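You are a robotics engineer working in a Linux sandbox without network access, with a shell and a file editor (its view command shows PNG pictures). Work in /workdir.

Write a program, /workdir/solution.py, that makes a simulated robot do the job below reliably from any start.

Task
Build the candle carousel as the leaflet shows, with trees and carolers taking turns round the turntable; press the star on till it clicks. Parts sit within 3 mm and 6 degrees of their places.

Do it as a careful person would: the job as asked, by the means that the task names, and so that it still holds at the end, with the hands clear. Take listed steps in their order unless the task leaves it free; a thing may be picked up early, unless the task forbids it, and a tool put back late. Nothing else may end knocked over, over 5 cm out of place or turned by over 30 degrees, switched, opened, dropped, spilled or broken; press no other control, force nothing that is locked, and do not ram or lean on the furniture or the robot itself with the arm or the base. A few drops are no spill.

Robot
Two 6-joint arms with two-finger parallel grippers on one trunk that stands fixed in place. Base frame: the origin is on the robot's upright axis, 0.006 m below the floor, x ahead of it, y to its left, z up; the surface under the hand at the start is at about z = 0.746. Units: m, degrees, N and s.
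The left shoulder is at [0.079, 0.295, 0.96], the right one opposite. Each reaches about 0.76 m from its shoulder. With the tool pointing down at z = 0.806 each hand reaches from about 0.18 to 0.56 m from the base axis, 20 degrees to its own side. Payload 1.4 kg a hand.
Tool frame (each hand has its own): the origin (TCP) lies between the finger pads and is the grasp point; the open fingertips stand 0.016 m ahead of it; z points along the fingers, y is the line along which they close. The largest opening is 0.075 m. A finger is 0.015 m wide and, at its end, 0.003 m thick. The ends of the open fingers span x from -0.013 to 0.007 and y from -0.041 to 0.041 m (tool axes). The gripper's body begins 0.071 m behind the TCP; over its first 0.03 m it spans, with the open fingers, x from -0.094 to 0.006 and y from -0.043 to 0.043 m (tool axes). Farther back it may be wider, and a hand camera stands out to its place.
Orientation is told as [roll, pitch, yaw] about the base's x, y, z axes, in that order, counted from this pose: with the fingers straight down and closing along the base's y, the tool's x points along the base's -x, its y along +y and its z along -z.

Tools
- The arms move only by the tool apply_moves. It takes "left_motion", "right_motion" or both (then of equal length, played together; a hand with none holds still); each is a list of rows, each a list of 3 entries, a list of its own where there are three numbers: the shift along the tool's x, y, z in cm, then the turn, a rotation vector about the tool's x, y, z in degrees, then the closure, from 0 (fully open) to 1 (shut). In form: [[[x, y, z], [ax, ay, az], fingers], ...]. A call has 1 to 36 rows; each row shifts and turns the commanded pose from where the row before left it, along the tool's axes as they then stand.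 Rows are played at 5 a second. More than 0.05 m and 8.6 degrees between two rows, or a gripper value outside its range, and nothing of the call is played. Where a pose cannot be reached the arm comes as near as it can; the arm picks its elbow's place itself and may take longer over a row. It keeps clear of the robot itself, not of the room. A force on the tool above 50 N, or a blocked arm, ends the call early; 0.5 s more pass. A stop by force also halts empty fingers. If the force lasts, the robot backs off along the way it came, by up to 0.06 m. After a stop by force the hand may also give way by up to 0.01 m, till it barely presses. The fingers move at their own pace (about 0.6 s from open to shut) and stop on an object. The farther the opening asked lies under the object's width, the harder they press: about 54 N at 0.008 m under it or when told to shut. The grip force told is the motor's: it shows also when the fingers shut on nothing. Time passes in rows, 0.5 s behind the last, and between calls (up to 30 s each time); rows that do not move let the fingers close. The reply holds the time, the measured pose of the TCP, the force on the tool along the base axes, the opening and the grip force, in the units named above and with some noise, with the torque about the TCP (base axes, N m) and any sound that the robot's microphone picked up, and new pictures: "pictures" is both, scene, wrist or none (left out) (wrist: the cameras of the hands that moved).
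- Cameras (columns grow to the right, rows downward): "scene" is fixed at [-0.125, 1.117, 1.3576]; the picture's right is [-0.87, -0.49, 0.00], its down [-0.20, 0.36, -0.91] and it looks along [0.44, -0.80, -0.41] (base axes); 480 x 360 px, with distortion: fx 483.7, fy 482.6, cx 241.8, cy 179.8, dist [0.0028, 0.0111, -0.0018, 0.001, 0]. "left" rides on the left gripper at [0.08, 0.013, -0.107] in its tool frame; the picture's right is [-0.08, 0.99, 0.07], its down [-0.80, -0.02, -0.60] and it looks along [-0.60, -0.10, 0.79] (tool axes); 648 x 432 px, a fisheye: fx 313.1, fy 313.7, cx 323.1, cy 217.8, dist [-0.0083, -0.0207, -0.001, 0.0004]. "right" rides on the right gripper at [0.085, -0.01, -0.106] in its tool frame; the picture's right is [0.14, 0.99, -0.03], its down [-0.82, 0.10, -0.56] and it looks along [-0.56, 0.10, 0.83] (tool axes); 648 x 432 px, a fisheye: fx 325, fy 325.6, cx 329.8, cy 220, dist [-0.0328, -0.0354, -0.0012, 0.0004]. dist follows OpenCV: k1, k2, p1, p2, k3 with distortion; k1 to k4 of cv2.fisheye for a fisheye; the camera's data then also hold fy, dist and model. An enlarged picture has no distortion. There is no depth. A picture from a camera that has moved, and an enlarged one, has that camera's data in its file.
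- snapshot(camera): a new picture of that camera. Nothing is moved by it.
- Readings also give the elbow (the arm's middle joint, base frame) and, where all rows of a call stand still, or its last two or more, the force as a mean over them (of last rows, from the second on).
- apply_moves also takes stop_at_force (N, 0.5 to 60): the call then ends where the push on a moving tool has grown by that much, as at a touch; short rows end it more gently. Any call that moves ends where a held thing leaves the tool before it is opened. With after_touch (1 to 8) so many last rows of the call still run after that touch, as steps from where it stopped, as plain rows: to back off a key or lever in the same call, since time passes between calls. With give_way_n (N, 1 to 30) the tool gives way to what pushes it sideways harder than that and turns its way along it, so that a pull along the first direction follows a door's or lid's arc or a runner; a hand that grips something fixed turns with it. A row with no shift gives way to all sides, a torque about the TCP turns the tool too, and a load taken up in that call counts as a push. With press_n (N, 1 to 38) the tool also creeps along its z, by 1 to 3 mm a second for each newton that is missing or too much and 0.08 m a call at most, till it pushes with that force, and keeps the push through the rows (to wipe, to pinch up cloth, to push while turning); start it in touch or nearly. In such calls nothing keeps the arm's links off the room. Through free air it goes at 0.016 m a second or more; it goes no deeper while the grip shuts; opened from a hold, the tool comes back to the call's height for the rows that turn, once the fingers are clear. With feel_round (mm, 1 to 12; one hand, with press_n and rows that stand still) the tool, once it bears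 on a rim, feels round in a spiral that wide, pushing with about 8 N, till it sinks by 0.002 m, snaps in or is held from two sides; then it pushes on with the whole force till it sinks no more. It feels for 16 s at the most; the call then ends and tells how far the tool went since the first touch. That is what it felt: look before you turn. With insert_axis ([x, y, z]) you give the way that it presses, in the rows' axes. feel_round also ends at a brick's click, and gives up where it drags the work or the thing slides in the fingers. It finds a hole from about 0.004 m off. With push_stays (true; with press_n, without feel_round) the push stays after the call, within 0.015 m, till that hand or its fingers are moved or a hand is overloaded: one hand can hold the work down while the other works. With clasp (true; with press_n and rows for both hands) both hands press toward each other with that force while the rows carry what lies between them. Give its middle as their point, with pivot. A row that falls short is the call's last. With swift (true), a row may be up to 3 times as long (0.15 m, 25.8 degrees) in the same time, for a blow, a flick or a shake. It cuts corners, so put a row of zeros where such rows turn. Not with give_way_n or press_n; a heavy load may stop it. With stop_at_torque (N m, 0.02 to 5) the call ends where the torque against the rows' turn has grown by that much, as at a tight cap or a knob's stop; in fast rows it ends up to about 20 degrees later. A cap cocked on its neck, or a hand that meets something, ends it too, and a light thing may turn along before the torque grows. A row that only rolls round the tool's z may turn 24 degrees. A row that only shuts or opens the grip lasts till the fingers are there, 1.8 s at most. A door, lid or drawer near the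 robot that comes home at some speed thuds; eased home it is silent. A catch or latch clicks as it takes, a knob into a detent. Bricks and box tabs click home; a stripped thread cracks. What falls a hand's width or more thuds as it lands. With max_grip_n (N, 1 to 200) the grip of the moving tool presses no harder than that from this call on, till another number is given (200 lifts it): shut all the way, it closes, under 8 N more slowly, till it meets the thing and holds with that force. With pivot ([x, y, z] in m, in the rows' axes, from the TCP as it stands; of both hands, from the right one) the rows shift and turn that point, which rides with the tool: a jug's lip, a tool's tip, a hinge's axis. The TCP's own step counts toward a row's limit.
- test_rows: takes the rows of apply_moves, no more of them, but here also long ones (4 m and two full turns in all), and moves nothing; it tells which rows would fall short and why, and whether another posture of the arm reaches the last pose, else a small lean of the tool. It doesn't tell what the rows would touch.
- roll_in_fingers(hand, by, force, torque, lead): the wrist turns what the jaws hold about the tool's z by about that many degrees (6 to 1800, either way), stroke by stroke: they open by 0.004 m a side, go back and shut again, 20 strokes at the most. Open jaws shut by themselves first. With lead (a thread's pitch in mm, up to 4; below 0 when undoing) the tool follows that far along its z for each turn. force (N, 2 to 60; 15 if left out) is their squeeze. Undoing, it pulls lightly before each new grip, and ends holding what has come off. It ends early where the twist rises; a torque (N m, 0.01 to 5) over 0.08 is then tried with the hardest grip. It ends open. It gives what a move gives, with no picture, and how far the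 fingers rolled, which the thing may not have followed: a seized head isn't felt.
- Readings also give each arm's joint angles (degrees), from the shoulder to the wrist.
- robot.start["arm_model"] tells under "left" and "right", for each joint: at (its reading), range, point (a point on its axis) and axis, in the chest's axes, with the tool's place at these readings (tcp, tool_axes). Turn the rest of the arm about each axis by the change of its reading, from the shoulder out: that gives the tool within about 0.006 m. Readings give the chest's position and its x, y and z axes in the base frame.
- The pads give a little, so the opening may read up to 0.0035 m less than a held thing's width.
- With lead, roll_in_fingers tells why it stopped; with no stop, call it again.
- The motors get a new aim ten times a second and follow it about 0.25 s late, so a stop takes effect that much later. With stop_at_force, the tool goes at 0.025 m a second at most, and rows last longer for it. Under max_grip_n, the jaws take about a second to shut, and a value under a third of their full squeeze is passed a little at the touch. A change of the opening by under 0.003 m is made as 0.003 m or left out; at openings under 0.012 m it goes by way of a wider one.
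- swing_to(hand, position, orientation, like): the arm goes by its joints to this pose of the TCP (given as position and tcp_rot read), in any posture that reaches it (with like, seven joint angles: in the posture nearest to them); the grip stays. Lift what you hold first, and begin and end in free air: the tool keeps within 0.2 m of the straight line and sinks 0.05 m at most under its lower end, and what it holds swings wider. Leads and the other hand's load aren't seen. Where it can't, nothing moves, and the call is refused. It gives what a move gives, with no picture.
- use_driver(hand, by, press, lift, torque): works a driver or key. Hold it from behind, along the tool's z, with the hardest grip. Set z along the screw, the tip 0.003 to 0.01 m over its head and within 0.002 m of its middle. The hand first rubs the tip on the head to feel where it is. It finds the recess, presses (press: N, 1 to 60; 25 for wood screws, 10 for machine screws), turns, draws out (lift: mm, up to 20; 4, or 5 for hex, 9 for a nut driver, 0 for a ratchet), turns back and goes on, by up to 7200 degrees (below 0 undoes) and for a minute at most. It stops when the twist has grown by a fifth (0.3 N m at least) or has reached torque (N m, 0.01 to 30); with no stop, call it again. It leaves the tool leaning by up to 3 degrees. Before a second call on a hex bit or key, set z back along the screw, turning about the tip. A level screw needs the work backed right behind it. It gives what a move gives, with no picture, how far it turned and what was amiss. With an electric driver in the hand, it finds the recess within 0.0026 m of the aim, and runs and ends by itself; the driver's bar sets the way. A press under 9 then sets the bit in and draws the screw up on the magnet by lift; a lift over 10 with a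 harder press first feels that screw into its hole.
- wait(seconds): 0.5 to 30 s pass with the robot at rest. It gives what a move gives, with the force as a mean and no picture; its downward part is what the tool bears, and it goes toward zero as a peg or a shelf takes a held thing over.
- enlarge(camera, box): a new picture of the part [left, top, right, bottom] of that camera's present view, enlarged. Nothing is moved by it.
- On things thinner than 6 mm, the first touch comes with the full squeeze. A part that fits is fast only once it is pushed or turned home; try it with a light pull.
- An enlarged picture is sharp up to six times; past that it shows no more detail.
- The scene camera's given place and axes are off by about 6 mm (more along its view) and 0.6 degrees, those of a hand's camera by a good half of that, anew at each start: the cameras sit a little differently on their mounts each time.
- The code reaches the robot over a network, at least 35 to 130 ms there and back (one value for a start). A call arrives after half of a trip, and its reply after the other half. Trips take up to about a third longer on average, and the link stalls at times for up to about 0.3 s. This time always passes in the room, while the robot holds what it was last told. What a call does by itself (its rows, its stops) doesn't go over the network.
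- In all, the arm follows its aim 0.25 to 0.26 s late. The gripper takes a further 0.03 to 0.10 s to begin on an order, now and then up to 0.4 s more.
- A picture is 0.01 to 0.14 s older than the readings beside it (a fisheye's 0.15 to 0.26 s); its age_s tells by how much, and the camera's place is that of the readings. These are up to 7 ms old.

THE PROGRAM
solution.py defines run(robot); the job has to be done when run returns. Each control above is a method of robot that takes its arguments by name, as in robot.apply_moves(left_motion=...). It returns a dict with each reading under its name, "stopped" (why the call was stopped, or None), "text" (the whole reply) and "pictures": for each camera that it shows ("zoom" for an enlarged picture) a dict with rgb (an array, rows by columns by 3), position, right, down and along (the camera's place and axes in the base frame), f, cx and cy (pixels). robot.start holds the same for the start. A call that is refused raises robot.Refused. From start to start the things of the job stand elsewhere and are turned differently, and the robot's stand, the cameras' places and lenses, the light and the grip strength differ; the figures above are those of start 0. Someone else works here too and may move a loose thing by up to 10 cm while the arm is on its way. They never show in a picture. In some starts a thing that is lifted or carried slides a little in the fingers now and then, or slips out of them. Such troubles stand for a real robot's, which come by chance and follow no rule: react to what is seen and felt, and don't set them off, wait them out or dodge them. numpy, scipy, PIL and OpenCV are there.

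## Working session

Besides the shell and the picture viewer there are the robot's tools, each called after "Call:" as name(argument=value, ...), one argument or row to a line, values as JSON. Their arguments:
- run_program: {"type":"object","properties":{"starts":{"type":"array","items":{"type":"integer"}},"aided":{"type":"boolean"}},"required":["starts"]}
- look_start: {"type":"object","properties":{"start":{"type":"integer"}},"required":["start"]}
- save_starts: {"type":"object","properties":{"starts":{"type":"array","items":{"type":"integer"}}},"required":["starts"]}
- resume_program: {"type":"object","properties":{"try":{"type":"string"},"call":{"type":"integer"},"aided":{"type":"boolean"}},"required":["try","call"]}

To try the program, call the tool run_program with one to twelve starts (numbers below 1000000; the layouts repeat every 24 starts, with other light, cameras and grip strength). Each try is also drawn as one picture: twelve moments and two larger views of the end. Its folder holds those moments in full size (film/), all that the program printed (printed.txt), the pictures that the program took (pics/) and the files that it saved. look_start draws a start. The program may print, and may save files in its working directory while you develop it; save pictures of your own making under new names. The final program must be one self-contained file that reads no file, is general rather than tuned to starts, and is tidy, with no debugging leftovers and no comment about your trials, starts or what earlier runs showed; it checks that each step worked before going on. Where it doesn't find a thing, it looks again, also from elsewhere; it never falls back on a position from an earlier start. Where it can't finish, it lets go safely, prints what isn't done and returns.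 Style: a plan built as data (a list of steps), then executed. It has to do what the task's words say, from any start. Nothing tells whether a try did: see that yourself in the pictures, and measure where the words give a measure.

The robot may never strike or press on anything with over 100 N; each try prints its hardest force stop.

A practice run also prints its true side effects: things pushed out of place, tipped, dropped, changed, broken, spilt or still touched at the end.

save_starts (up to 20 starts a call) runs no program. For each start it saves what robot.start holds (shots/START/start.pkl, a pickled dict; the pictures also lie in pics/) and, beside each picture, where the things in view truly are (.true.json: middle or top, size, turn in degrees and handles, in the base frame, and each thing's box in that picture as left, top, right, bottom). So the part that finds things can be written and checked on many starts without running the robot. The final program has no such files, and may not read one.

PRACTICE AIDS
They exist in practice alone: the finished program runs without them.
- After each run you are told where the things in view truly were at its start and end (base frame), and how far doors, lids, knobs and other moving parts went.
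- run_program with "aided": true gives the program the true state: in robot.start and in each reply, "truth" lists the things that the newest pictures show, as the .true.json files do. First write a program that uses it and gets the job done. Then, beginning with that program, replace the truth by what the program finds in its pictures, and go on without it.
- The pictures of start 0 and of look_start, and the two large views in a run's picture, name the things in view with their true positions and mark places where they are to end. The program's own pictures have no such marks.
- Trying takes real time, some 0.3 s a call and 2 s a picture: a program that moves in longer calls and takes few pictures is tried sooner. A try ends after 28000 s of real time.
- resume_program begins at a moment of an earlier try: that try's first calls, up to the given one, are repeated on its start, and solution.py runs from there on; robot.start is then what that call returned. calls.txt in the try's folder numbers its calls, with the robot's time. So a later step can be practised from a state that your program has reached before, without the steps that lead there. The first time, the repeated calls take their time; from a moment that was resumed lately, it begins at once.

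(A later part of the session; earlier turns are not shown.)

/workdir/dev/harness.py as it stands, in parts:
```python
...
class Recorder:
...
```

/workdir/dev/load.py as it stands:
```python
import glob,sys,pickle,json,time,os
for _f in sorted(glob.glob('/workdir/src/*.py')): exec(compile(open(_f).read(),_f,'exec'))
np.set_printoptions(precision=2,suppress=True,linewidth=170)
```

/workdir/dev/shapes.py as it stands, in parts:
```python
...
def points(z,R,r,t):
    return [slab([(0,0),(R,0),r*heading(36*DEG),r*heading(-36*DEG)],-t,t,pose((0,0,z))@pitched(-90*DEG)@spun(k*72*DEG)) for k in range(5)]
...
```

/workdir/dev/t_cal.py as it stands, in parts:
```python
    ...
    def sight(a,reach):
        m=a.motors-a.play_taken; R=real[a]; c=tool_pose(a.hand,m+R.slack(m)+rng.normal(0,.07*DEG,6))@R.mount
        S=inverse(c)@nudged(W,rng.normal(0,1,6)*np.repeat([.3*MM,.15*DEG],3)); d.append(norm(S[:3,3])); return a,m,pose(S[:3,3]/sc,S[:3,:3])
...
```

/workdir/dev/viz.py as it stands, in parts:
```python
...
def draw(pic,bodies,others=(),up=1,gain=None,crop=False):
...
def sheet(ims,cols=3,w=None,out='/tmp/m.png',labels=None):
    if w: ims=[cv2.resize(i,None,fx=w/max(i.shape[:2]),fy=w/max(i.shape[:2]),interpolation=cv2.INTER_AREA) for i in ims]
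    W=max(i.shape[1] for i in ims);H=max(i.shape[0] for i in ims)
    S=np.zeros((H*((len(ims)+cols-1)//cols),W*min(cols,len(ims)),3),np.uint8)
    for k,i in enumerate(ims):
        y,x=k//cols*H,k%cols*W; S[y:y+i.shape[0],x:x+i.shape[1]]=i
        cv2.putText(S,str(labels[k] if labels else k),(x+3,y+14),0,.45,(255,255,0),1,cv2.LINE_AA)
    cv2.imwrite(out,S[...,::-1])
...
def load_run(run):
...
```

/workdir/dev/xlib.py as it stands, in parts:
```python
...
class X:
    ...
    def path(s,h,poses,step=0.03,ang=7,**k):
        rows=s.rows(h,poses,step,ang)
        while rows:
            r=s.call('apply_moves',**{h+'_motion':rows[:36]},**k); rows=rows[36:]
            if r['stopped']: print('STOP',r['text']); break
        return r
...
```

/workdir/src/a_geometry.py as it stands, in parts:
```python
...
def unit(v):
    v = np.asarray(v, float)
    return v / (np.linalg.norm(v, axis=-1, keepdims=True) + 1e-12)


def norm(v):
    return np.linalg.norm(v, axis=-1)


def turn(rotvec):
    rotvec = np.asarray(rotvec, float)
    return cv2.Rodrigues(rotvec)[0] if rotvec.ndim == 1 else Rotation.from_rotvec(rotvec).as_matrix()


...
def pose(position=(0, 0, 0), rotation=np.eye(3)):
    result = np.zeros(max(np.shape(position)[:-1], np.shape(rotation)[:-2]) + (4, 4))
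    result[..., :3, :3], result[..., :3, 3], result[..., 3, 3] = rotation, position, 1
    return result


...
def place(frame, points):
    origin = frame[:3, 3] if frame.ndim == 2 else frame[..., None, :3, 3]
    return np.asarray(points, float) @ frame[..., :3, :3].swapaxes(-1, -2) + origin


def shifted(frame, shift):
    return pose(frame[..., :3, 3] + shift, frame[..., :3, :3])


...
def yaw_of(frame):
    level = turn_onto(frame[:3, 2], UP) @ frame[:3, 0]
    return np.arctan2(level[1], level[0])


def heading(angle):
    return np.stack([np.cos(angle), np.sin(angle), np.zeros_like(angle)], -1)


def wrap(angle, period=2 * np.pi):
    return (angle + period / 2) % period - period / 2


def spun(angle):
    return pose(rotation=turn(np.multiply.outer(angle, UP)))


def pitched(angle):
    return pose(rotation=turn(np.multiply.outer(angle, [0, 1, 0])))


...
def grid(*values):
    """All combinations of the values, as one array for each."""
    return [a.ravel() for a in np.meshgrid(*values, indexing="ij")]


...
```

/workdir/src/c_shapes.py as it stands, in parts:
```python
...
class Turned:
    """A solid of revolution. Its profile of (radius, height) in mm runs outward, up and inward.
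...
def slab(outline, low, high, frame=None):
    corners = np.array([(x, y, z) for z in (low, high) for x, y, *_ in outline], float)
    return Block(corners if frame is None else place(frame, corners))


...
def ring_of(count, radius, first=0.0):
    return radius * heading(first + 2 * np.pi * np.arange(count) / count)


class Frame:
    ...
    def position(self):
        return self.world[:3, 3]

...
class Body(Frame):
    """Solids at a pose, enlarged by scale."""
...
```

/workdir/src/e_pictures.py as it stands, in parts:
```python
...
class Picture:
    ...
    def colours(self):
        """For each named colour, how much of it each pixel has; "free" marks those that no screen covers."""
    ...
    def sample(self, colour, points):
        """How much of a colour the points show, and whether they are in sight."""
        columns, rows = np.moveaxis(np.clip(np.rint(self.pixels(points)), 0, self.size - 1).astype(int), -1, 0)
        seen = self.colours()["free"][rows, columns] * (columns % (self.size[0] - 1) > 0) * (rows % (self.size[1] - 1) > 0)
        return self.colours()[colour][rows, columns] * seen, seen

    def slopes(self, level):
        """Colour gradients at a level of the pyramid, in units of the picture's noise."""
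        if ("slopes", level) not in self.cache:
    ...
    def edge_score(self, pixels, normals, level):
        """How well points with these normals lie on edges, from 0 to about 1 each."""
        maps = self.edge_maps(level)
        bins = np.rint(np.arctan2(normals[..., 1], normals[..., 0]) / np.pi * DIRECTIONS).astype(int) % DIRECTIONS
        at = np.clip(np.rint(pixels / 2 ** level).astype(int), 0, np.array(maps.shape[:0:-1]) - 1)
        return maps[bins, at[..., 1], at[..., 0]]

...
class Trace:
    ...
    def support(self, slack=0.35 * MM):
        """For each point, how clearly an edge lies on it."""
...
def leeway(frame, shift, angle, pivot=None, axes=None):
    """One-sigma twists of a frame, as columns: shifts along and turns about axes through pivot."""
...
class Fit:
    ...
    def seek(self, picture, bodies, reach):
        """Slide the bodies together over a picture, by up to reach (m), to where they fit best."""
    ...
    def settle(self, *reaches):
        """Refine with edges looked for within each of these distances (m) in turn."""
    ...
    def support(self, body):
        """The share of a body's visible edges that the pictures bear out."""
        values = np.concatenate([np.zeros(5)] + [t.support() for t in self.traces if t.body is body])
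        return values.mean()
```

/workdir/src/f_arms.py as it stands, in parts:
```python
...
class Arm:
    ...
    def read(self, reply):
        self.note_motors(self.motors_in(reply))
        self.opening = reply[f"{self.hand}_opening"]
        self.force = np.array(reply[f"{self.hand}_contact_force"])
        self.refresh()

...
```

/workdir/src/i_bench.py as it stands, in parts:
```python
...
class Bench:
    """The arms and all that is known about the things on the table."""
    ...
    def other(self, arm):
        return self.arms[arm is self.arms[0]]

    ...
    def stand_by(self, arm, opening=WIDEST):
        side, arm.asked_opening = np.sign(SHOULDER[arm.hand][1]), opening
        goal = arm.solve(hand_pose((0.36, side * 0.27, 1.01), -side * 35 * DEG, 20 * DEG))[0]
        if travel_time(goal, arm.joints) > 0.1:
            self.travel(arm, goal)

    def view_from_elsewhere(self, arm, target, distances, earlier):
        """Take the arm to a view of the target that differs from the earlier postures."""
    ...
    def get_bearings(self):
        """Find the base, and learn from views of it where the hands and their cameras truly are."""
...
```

View /tmp/m.png

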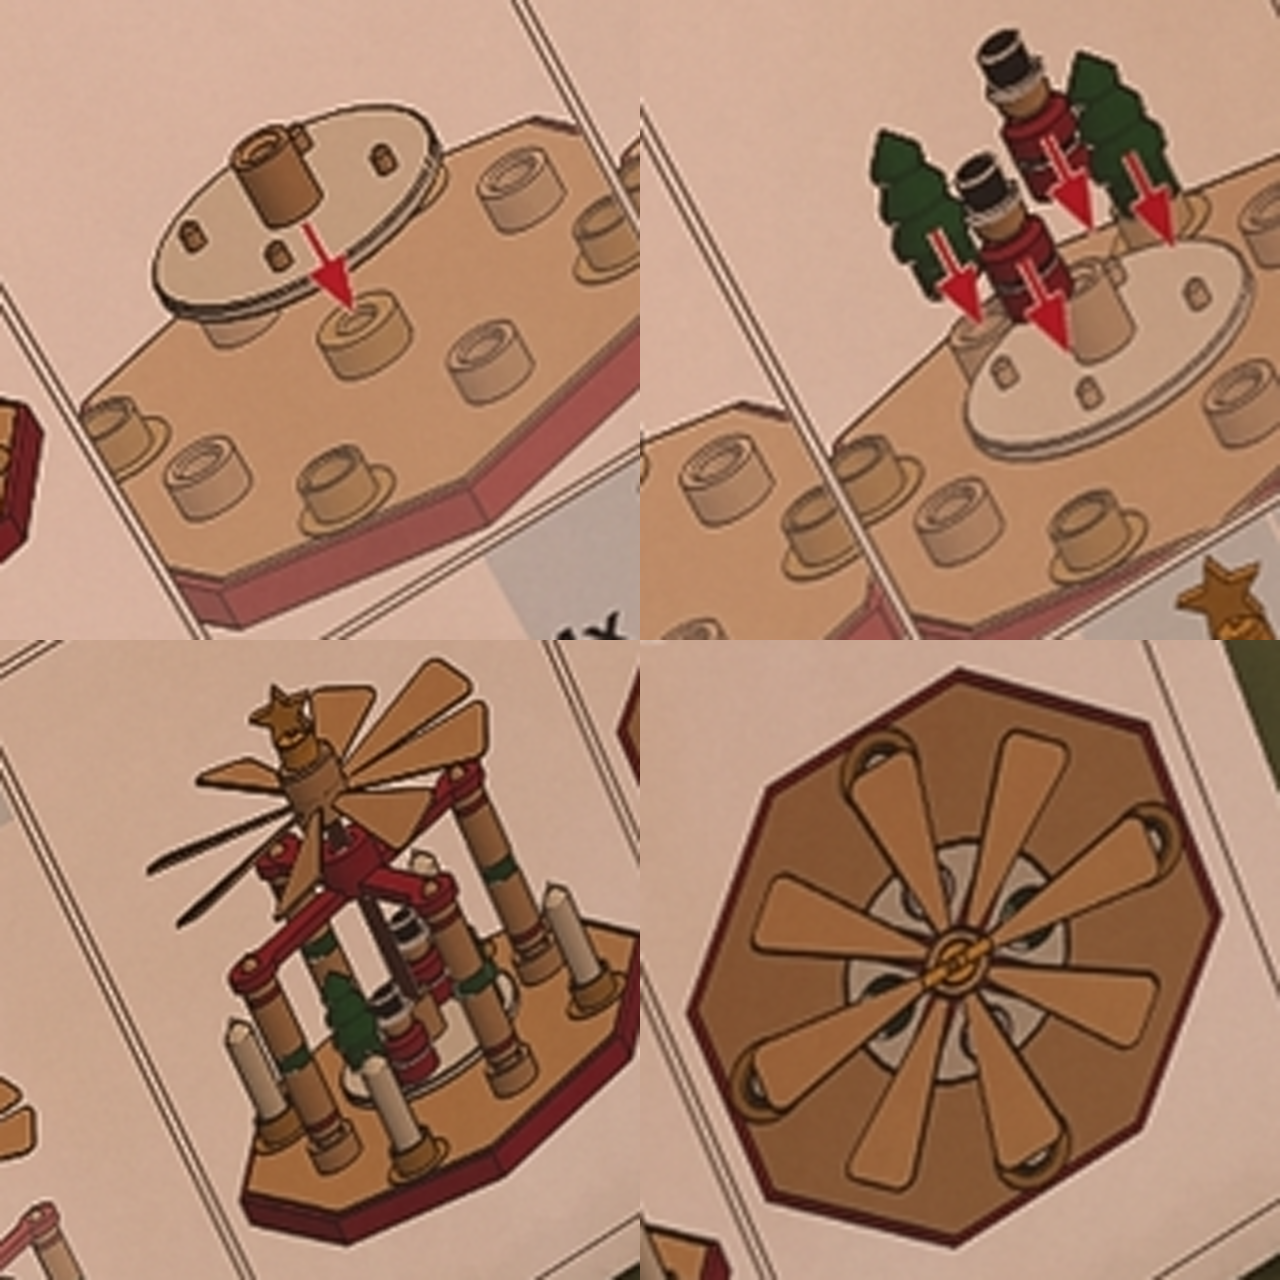

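```bash
cd /workdir && cat > src/d_kit.py <<'E'


# ---------------------------------------------------------------- the kit (mm, at its nominal size)

@dataclass
class Mark:
    """A colour that shows at some spots of a part and not at others.

    A spot is x, y and z in the part, a step toward the eye and a step aside.
    """
    colour: str
    inside: np.ndarray
    outside: np.ndarray


def band(colour, radius, heights, plain=()):
    """A colour all round a turned part at these heights, but not beside it or at the plain heights."""
    beside = [(0, 0, z, 0, side * (radius + 5)) for z in heights for side in (-1, 1)]
    return Mark(colour, np.array([(0, 0, z, 0.9 * radius, side * radius) for z in heights for side in (-0.4, 0.4)]),
                np.array(beside + [(0, 0, z, 0.9 * radius, 0) for z in plain]))


def patch(colour, inside, outside):
    return Mark(colour, *(np.pad(np.reshape(spots, (-1, 3)), ((0, 0), (0, 2))) for spots in (inside, outside)))


@dataclass(eq=False)
class Kind:
    """holds: height and width of each place to grip; depth: how far it goes into or onto its seat;
    period: the turn after which it looks the same, if it is not round; fallen: its lean when it has fallen over.
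    """
    name: str
    solids: list
    marks: list
    holds: list
    depth: float = 0.0
    period: float = 0.0
    fallen: float = 90 * DEG


def octagon(width):
    return ring_of(8, width / np.cos(22.5 * DEG), 22.5 * DEG)


SOCKETS, CUPS, PEGS = ring_of(4, 68, 45 * DEG), ring_of(4, 85), ring_of(4, 32.1)
BASE = Kind(
    "base",
    [slab(octagon(103.25), 0.4, 14.3), slab(octagon(100), 14.3, 17),
     Turned([(12.83, 17), (12.83, 30.3), (6.77, 30.3), (5.44, 28.8), (5.44, 17, 0)])]
    + [Turned([(11.47, 17), (11.47, 31.4), (7.64, 31.4), (6.29, 29.9), (6.29, 17, 0)], at) for at in SOCKETS]
    + [Turned([(15.9, 17, 0), (15.9, 17.8), (10.39, 17.8), (10.39, 31.5), (8.36, 31.5), (7.48, 30), (7.48, 17, 0)], at)
       for at in CUPS],
    [patch("wood", np.r_[ring_of(4, 35), ring_of(8, 75)] + 17 * UP, ring_of(16, 128)),
     patch("red", np.r_[ring_of(12, 102), ring_of(12, 108, 0.26)] + 8 * UP, ring_of(6, 50) + 17 * UP)],
    holds=[(26, 25.7), (29, 25.7)], period=90 * DEG, fallen=0)
TURNTABLE = Kind(
    "turntable",
    [Turned([(0, 0), (3.1, 0), (5, 2.4), (5, 12.5), (47.1, 12.5), (47.1, 16.9), (46.1, 18), (9.53, 18), (9.53, 42),
             (6.73, 42), (4.47, 39.8), (4.47, 18, 0)])]
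    + [Turned([(3, 18.05), (3, 24.5), (1.65, 26), (0, 26)], at) for at in PEGS],
    [patch("white", np.r_[ring_of(8, 42), ring_of(4, 28, 45 * DEG)] + 18 * UP, ring_of(12, 57) + 15 * UP),
     patch("wood", [(0, 0, 24), (0, 0, 32), (0, 0, 39)], ring_of(8, 42) + 18 * UP)],
    holds=[(31, 19), (35, 19)], depth=12.5, period=90 * DEG, fallen=20 * DEG)
TREE = Kind(
    "tree",
    [Turned([(3.53, 8, 0), (3.53, 1.46), (4.94, 0), (9.46, 0), (9.46, 16), (11.9, 16), (7.15, 29), (10.45, 29),
             (5.22, 42), (7.97, 42), (1.07, 55), (0, 55)])],
    [band("green", 8, (5, 12, 19, 26, 33, 43), (-7, 66))],
    holds=[(18, 23.8), (22, 23.8)], depth=8, fallen=96 * DEG)
CAROLER = Kind(
    "caroler",
    [Turned([(3.53, 8, 0), (3.53, 1.46), (4.94, 0), (10.55, 0), (10.55, 12), (10.55, 14.8), (10.55, 23), (5.53, 26.5),
             (7.9, 30, 0), (7.9, 36.1), (8.86, 36.1), (8.86, 38.1), (6.58, 38.1), (6.58, 50), (0, 50)])],
    [band("red", 10.5, (4, 8, 18, 21), (-7, 42)), patch("dark", [(0, 0, 43), (0, 0, 48)], [(0, 0, 64)])],
    holds=[(15, 21.1), (19, 21.1)], depth=8)
PILLAR = Kind(
    "pillar",
    [Turned([(0, 0), (4.2, 0), (5.8, 2), (5.8, 14.3), (7.5, 14.3, 0), (8.46, 15.5), (8.46, 19.7), (8.46, 23.4),
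             (8.46, 60.5), (8.46, 70), (8.46, 103.4), (8.46, 107.1), (8.46, 113.3), (7.5, 114.5), (4.1, 114.5),
             (4.1, 122, 0), (1.7, 127.7), (0, 127.7)])],
    [band("green", 8.5, (64, 67), (52, 80)), band("wood", 8.5, (22, 35, 50, 80, 92, 105), (65, 65)),
     band("red", 8.5, (21.5, 105), (32, 95))],
    holds=[(70, 16.9), (98, 16.9)], depth=14.3)
CROSS = Kind(
    "cross",
    [Turned([(14, 0), (14, 23.7), (6.77, 23.7), (4.62, 21.75), (4.62, 0, 0)])]
    + [Turned([(4.85, 0, 0), (11.5, 0), (11.5, 6.6), (4.85, 6.6), (4.85, 0, 0)], at) for at in SOCKETS]
    + [box((8, 60), (-6.37, 6.37), (0, 6.3), spun(angle * DEG)) for angle in range(45, 360, 90)],
    [patch("red", np.concatenate([share * SOCKETS for share in (0.3, 0.6, 0.88, 1.1)]) + 6 * UP,
           np.r_[ring_of(4, 40), ring_of(4, 60), 1.3 * SOCKETS])],
    holds=[(16, 28), (19, 28)], depth=13.2, period=90 * DEG, fallen=0)
SPINDLE = Kind(
    "spindle",
    [Turned([(0, 0), (2.6, 0), (3.9, 1.8, 0), (3.9, 154, 0), (2.6, 155.8), (0, 155.8)])],
    [band("dark", 3.9, np.arange(42, 155, 10), (165, 170, 175))],
    holds=[(132, 7.8), (142, 7.8)], depth=20)
CANDLE = Kind(
    "candle",
    [Turned([(0, 0), (5.6, 0), (7.05, 2, 0), (7.05, 60.5, 0), (1.3, 68.9), (0, 68.9)])],
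    [band("white", 7, (20, 29, 38, 47, 56, 62), (-7, 82))],
    holds=[(44, 14.1), (54, 14.1)], depth=13.7)
FAN = Kind(
    "fan",
    [Turned([(4.5, 14, 0), (4.5, 2.2), (6.7, 0), (13.9, 0), (13.9, 30.3), (12.43, 32), (2.79, 32), (2.79, 39.3),
             (1.48, 40.8), (0, 40.8)])]
    + [slab([(x, side * y) for x, y in ((12, 2.9), (82.9, 16), (87.6, 12.15)) for side in (-1, 1)], -0.85, 0.85,
            spun(angle * DEG) @ pose(9.1 * UP, turn((23.7 * DEG, 0, 0)))) for angle in range(0, 360, 45)],
    [patch("wood", ring_of(6, 40) + 10 * UP, []),
     patch("spokes", np.concatenate([ring_of(40, radius, radius) for radius in (35, 48, 61, 74)]) + 10 * UP, [])],
    holds=[(22, 27.8), (25, 27.8)], depth=14, period=45 * DEG, fallen=0)
STAR = Kind(
    "star",
    [Turned([(3.25, 9, 0), (3.25, 1.37), (4.86, 0), (9.13, 0), (9.13, 13.56), (0, 13.56)])]
    + [slab([(0, 0), (15.9, 0), 7.08 * heading(36 * DEG), 7.08 * heading(-36 * DEG)], -2.77, 2.77,
            pose(27.4 * UP) @ pitched(-90 * DEG) @ spun(angle * DEG)) for angle in range(0, 360, 72)],
    [band("yellow", 9, (4, 10), (-7,)), patch("yellow", [(0, 0, 23), (0, 0, 33), (0, -6, 29), (0, 6, 29)], [(0, 0, 50)])],
    holds=[(7, 18.3), (10, 18.3)], depth=8.8, period=180 * DEG, fallen=98 * DEG)
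E
cat > src/g_finding.py <<'E'


# ---------------------------------------------------------------- finding things

FAINTLY_SEEN = 0.36


def paint_score(pictures, marks, poses, scale):
    """How well the pictures show a part's colours at each of these poses."""
    result = np.zeros(len(poses))
    for mark in marks:
        for sign, spots in ((1, mark.inside * MM * scale), (-1, mark.outside * MM * scale)):
            amount, seen = 0, 0.3 * max(len(spots), 1)
            for picture in pictures:
                side = unit(np.cross(poses[:, :3, 2], picture.camera.position - poses[:, :3, 3]))
                steps = np.stack([np.cross(side, poses[:, :3, 2]), side], 1)
                values, weights = picture.sample(mark.colour, place(poses, spots[:, :3]) + spots[:, 3:] @ steps)
                amount, seen = amount + values.sum(1), seen + weights.sum(1)
            result += sign * amount / seen
    return result / len(marks)


def peaks(points, scores, apart, count):
    """Indices of the best scores whose points keep apart from each other."""
    scores, found = scores.copy(), []
    while len(found) < count and len(scores) and scores.max() > -np.inf:
        found.append(int(scores.argmax()))
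        scores[norm(points - points[found[-1]]) < apart] = -np.inf
    return found


def spot_base(picture, base):
    """Put the base where a picture of a roughly known camera shows it; gives the share of its edges seen."""
    x, y, z = grid(np.arange(0.25, 0.75, 0.008), np.arange(-0.35, 0.35, 0.008), base.position[2:])
    spots = np.c_[x, y, z]
    best = (0.99 * FAINTLY_SEEN, base.world)
    for k in peaks(spots, paint_score([picture], BASE.marks, pose(spots), base.scale), 0.06, 3):
        trials = []
        for yaw in np.arange(0, 90, 9) * DEG:
            base.world = pose(spots[k]) @ spun(yaw)
            fit = Fit([picture], [base], {base: leeway(base, (0.02, 0.02, 0), 0)}).seek(picture, [base], 20 * MM)
            trials.append((fit.score, base.world))
        for _, base.world in sorted(trials, key=lambda trial: -trial[0])[:3]:
            fit = Fit([picture], [base], {base: leeway(base, 12 * MM, 3 * DEG)})
            fit.settle(8 * MM, 6 * MM, 4 * MM, 3 * MM, 2 * MM, 2 * MM)
            best = max(best, (fit.support(base), base.world), key=lambda trial: trial[0])
        if best[0] > 0.55:
            break
    base.world = best[1]
    return best[0]
E
cd dev && cat > mk_survey.py <<'E'
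from viz import *
import sys
out={}
if os.path.exists('survey.pkl'): out=pickle.load(open('survey.pkl','rb'))
for run in sys.argv[1:]:
    try: B,P,r=load_run(run)
    except End: print(run,'failed'); continue
    out[run]=dict(P=list(P.values()),base=B.base.world,scale=B.scale,table=B.table,truth=r.truth,arms=[(a.errors,a.mount) for a in B.arms]); print(run,len(P))
pickle.dump(out,open('survey.pkl','wb'))
E
sed -i 's/0.3 \* max(len(spots), 1)/0.15 * max(len(spots), 1)/' ../src/g_finding.py; time python mk_survey.py 011_start{0,1,2,3,4,5,6,8,9,10,11} && python - <<'E'
from viz import *
D=pickle.load(open('survey.pkl','rb'))
sheet([draw(p,[])[::-1,::-1] for r in ('011_start0','011_start4') for p in D[r]['P']],3,600)
E
```

```text
011_start0 6
011_start1 6
011_start2 6
011_start3 6
011_start4 6
011_start5 6
011_start6 6
011_start8 6
011_start9 6
011_start10 6
011_start11 6
real	1m15.803s
user	1m17.621s
sys	0m4.929s
```

View /tmp/m.png

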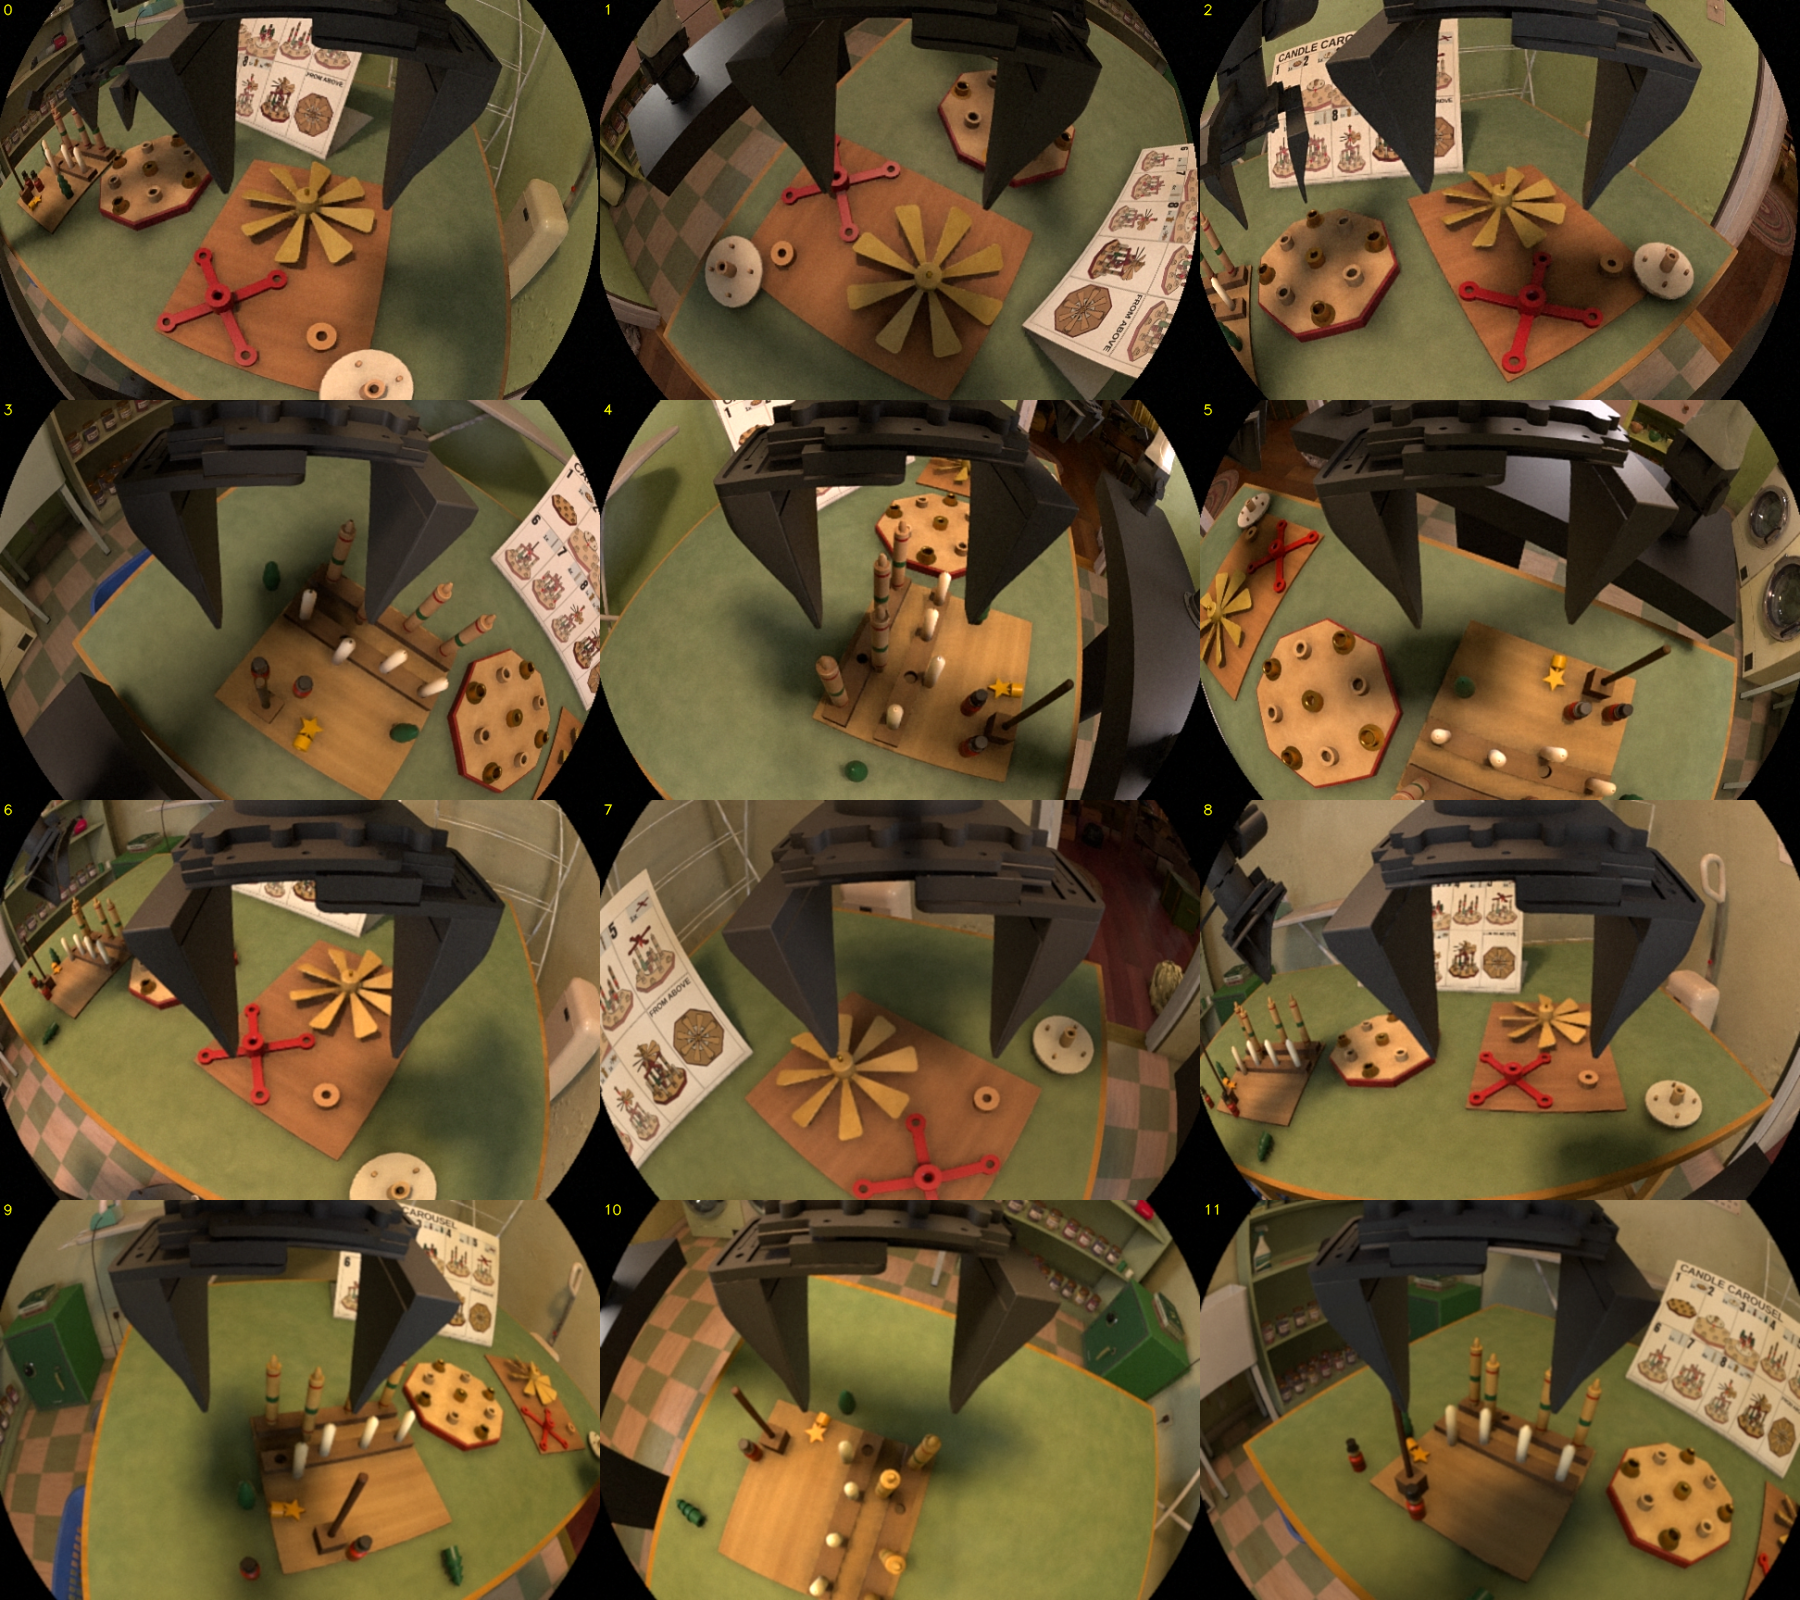

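```bash
cd /workdir && python - <<'E'
s=open('src/e_pictures.py').read()
s=s.replace('''        """How much of a colour the points show, and whether they are in sight."""
        columns, rows = np.moveaxis(np.clip(np.rint(self.pixels(points)), 0, self.size - 1).astype(int), -1, 0)
''','''        """How much of a colour the points show, and whether they are in sight.

        The colour "spokes" stands for edges that run toward the middle of the points.
        """
        pixels = self.pixels(points)
        columns, rows = np.moveaxis(np.clip(np.rint(pixels), 0, self.size - 1).astype(int), -1, 0)
''').replace('''        return self.colours()[colour][rows, columns] * seen, seen''','''        if colour == "spokes":
            across = (pixels - pixels.sum(-2, keepdims=True) / max(pixels.shape[-2], 1))[..., ::-1] * [1, -1]
            return 3 * self.edge_score(pixels, across, 0) * seen, seen
        return self.colours()[colour][rows, columns] * seen, seen''')
open('src/e_pictures.py','w').write(s)
E
cat >> src/g_finding.py <<'E'


@lru_cache(None)
def ways_to_rest(kind):
    """Sets of poses in which a part rests on a level top, with the middle of its first mark over the origin."""
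    step, sets = min(15 * DEG, kind.period / 12), []
    spins = np.arange(0, kind.period, 90 * DEG if kind is STAR else step) if kind in (STAR, CROSS) else np.zeros(1)
    for lean, yaws in [(0, [0])] + [(kind.fallen, np.arange(0, 360, 15))] * bool(kind.fallen):
        yaw, spin = grid(np.multiply(yaws, DEG), spins)
        poses = spun(yaw) @ pitched(lean) @ spun(spin)
        key = place(poses, kind.marks[0].inside[:, :3]).mean(1) * MM
        lowest = place(poses, Body(kind, kind.solids).corners)[..., 2].min(1)
        sets.append((shifted(poses, -np.c_[key[:, :2], lowest]), key[0, 2] - lowest[0]))
    return sets


def likely_poses(pictures, kind, spots, scale, count):
    """For the places whose colours are most like a part's: the score, and a few poses that may be its own."""
    poses = [np.zeros((0, 4, 4))]
    for rests, height in ways_to_rest(kind):
        amount, seen = np.sum([p.sample(kind.marks[0].colour, spots + height * UP) for p in pictures], 0)
        share = amount / (seen + 0.6)
        best = np.argsort(-share)[:min(15000 // len(rests), (share > 0.25).sum())]
        poses.append((pose(spots[best])[:, None] @ rests).reshape(-1, 4, 4))
    poses = np.concatenate(poses)
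    scores = paint_score(pictures, kind.marks, poses, scale)
    middles, found = place(poses, kind.solids[0].middle[None])[:, 0], []
    for k in peaks(middles, scores, 0.022, count):
        near = np.flatnonzero((norm(middles - middles[k]) < 0.022) & (scores > scores[k] - 0.2))
        found.append((scores[k], poses[near[peaks(poses[near, :3, 2], scores[near], 0.3 if kind is TURNTABLE else 0.9, 3)]]))
    return found
E
cd dev && cat > t_find.py <<'E'
from viz import *
D=pickle.load(open('survey.pkl','rb'))
KINDS=[(TURNTABLE,1),(CROSS,1),(FAN,1),(PILLAR,4),(CANDLE,4),(SPINDLE,1),(TREE,2),(CAROLER,2),(STAR,1)]
def true(d,k):
    T0=d['truth'][0]; off=d['base'][:3,3]-(T0['centre'][:2]+T0['foot_top_z'][:1])
    return np.array([t['centre']+off for t in d['truth'] if k.name in t['name']]).reshape(-1,3)
if __name__=='__main__':
  for run,d in D.items():
    x,y=grid(np.arange(.13,.68,.004),np.arange(-.6,.6,.004)); spots=np.c_[x,y,x*0+d['table']+.004]; spots=spots[norm(spots-d['base'][:3,3])>.11]; print(run); t0=time.time()
    for k,n in KINDS:
        f=likely_poses(d['P'],k,spots,d['scale'],n+1); T=true(d,k)
        print(k.name[:4],' '.join(f"{s:.2f}/{min(99,norm(T-place(P[0],k.solids[0].middle)).min()*1000) if len(T) else 0:.0f}" for s,P in f),end=' | ')
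    print(round(time.time()-t0,1))
    for p in d['P']: p.cache={}
E
python t_find.py
```

```text
011_start0
turn 0.45/18 0.41/99 | cros 0.80/8 0.28/17 | fan 0.67/0 0.65/0 | pill 0.31/99 0.29/99 0.27/99 0.25/99 0.23/5 | cand 0.53/99 0.52/4 0.48/99 0.48/8 0.46/7 | spin 0.71/13 0.57/99 | tree 0.76/99 0.69/4 0.66/99 | caro 0.54/99 0.52/12 0.52/99 | star 0.85/0 0.76/0 | 7.3
011_start1
turn 0.37/99 0.33/99 | cros 0.78/4 0.28/64 | fan 0.73/0 0.65/0 | pill 0.30/99 0.19/99 0.16/73 0.15/64 0.13/99 | cand 0.47/99 0.45/3 0.45/99 0.44/99 0.44/99 | spin 0.50/99 0.47/99 | tree 0.78/1 0.51/9 0.46/4 | caro 0.67/3 0.59/99 0.58/99 | star 0.59/0 0.54/0 | 6.1
011_start2
turn 0.37/99 0.32/14 | cros 0.92/1 0.27/48 | fan 0.71/0 0.58/0 | pill 0.26/99 0.21/99 0.19/94 0.17/90 0.14/99 | cand 0.75/4 0.65/2 0.61/3 0.54/4 0.49/99 | spin 0.59/6 0.37/99 | tree 0.69/8 0.61/7 0.56/99 | caro 0.80/1 0.60/3 0.56/99 | star 0.70/0 0.56/0 | 6.3
011_start3
turn 0.33/99 0.31/15 | cros 0.63/5 0.25/63 | fan 0.62/0 0.56/0 | pill 0.19/99 0.19/99 0.17/99 0.15/99 0.14/99 | cand 0.75/3 0.70/4 0.65/3 0.51/7 0.46/99 | spin 0.60/6 0.46/99 | tree 0.60/9 0.56/12 0.50/9 | caro 0.54/99 0.54/99 0.53/99 | star 0.38/0 0.32/0 | 6.1
011_start4
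turn 0.35/10 0.34/99 | cros 0.84/6 0.34/45 | fan 0.69/0 0.63/0 | pill 0.18/77 0.18/99 0.16/12 0.16/99 0.14/99 | cand 0.69/99 0.65/99 0.65/9 0.62/99 0.60/99 | spin 0.41/99 0.39/99 | tree 0.32/7 0.29/16 0.27/5 | caro 0.58/7 0.56/99 0.48/99 | star 0.56/0 0.51/0 | 6.6
011_start5
turn 0.43/99 0.38/99 | cros 0.62/5 0.23/9 | fan 0.71/0 0.63/0 | pill 0.22/99 0.16/99 0.15/99 0.15/99 0.15/99 | cand 0.55/1 0.50/3 0.43/4 0.42/99 0.40/16 | spin 0.49/6 0.48/99 | tree 0.56/11 0.47/11 0.35/7 | caro 0.72/5 0.53/4 0.41/34 | star 0.40/0 0.24/0 | 6.2
011_start6
turn 0.39/99 0.34/99 | cros 0.89/6 0.31/99 | fan 0.74/0 0.64/0 | pill 0.20/99 0.17/99 0.15/6 0.14/5 0.14/6 | cand 0.74/3 0.67/4 0.65/4 0.59/5 0.45/99 | spin 0.58/3 0.55/99 | tree 0.54/7 0.48/5 0.46/5 | caro 0.66/99 0.60/99 0.57/99 | star 0.61/0 0.47/0 | 6.6
011_start8
turn 0.48/18 0.42/99 | cros 0.90/6 0.33/66 | fan 0.69/0 0.62/0 | pill 0.31/99 0.25/99 0.24/99 0.22/99 0.21/99 | cand 0.89/5 0.84/6 0.83/4 0.70/10 0.54/99 | spin 0.51/99 0.42/99 | tree 0.63/99 0.59/1 0.56/99 | caro 0.65/7 0.58/99 0.55/99 | star 0.43/0 0.35/0 | 6.4
011_start9
turn 0.35/27 0.35/99 | cros 0.91/8 0.31/70 | fan 0.64/0 0.55/0 | pill 0.32/99 0.24/99 0.20/99 0.19/74 0.18/99 | cand 0.72/2 0.65/2 0.63/9 0.62/99 0.61/99 | spin 0.51/10 0.46/99 | tree 0.78/6 0.75/9 0.42/9 | caro 0.75/7 0.56/99 0.52/99 | star 0.67/0 0.54/0 | 6.3
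011_start10
turn 0.38/11 0.37/99 | cros 0.88/1 0.36/13 | fan 0.80/0 0.68/0 | pill 0.25/99 0.17/99 0.17/8 0.16/99 0.16/7 | cand 0.76/5 0.74/3 0.67/6 0.57/99 0.49/99 | spin 0.58/3 0.53/99 | tree 0.64/7 0.63/5 0.40/9 | caro 0.63/2 0.56/99 0.46/99 | star 0.20/0 0.04/0 | 6.0
011_start11
turn 0.42/99 0.39/99 | cros 0.70/6 0.26/62 | fan 0.70/0 0.60/0 | pill 0.32/5 0.26/62 0.24/7 0.24/99 0.22/99 | cand 0.74/9 0.69/9 0.64/99 0.61/3 0.59/99 | spin 0.61/4 0.49/99 | tree 0.72/9 0.54/9 0.46/10 | caro 0.61/25 0.50/99 0.49/99 | star 0.43/0 0.29/0 | 6.8
```

```bash
cd /workdir/dev && python - <<'E'
from t_find import *
ims=[]
for r,i in (('011_start0',3),('011_start4',9-6),('011_start10',4),('011_start3',2)):
    p=D[r]['P'][i]; c=p.colours()
    ims+=[draw(p,[])[::-1,::-1]]+[(np.dstack([c[k] for k in ks])*255).astype(np.uint8)[::-1,::-1] for ks in (('red','green','white'),('yellow','wood','dark'))]
sheet(ims,3,600)
E
```

```text
(no output)
```

View /tmp/m.png

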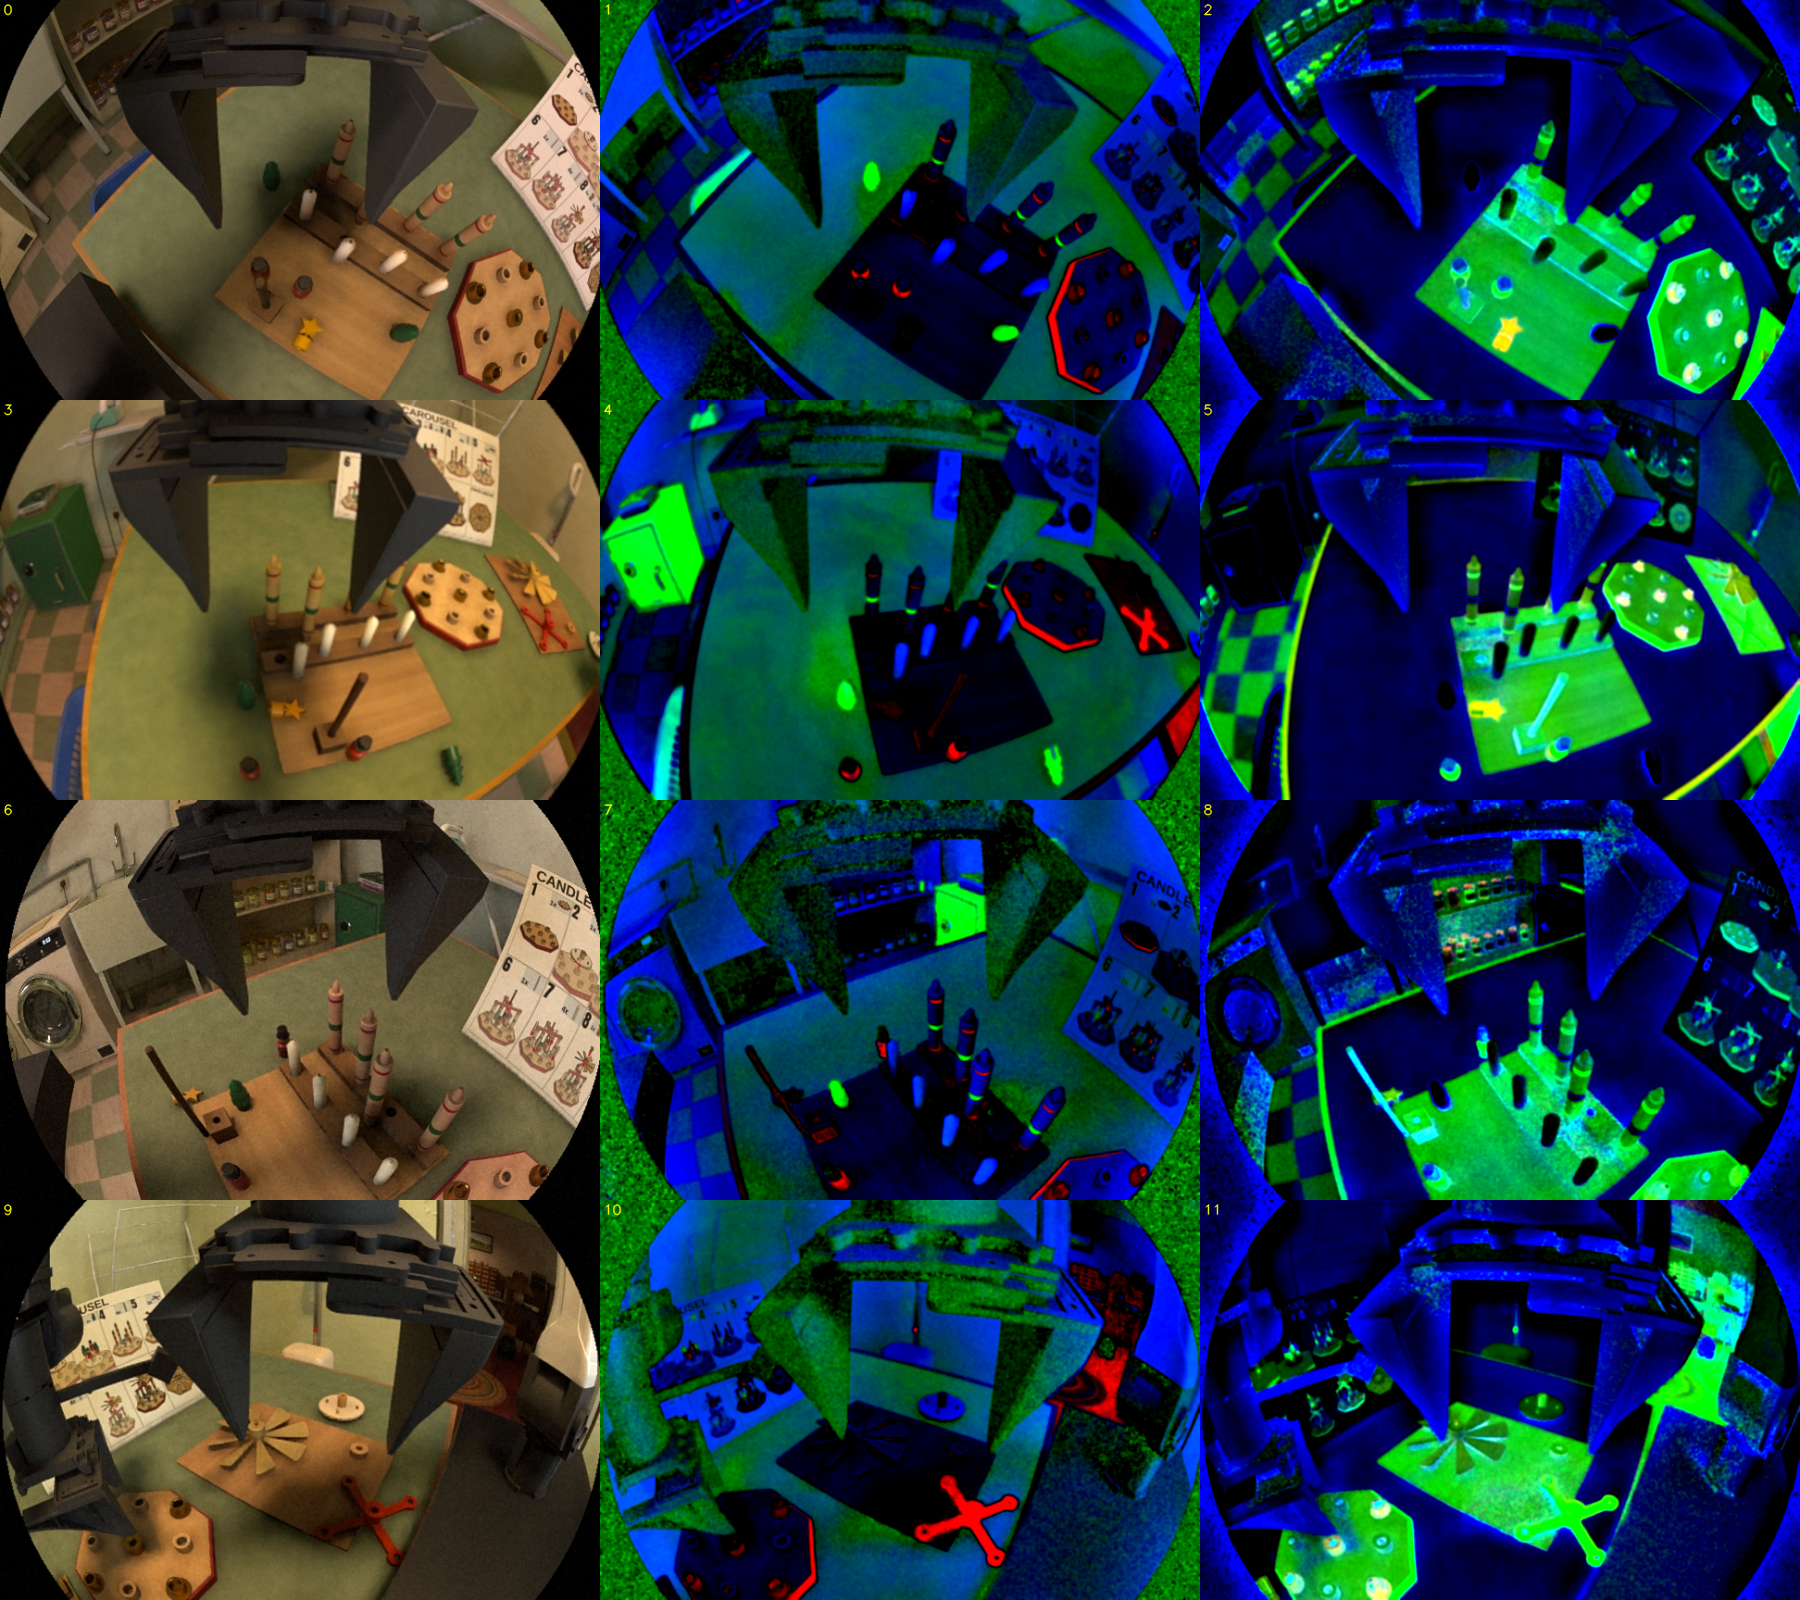

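```bash
cd /workdir && cat > solution.py <<'E'
import sys; sys.path.insert(0,'/workdir/dev')
from load import *
from harness import Recorder
def run(robot):
    robot=Recorder(robot); B=Bench(robot)
    B.get_bearings()
    R=spun(wrap(yaw_of(B.base.world),np.pi/2)); P=[]
    for a,side in zip(B.arms,(1,-1)):
        e=[]; B.stand_by(B.other(a))
        for off in ([-.14,.32,.02],[-.05,.3,.02],[-.14,.2,.02]):
            B.view_from_elsewhere(a,B.base.position+place(R,np.multiply(off,[1,side,1])),(.34,.38,.42,.46),e); e.append(a.joints); P.append(a.picture())
E
```

```text
(no output)
```

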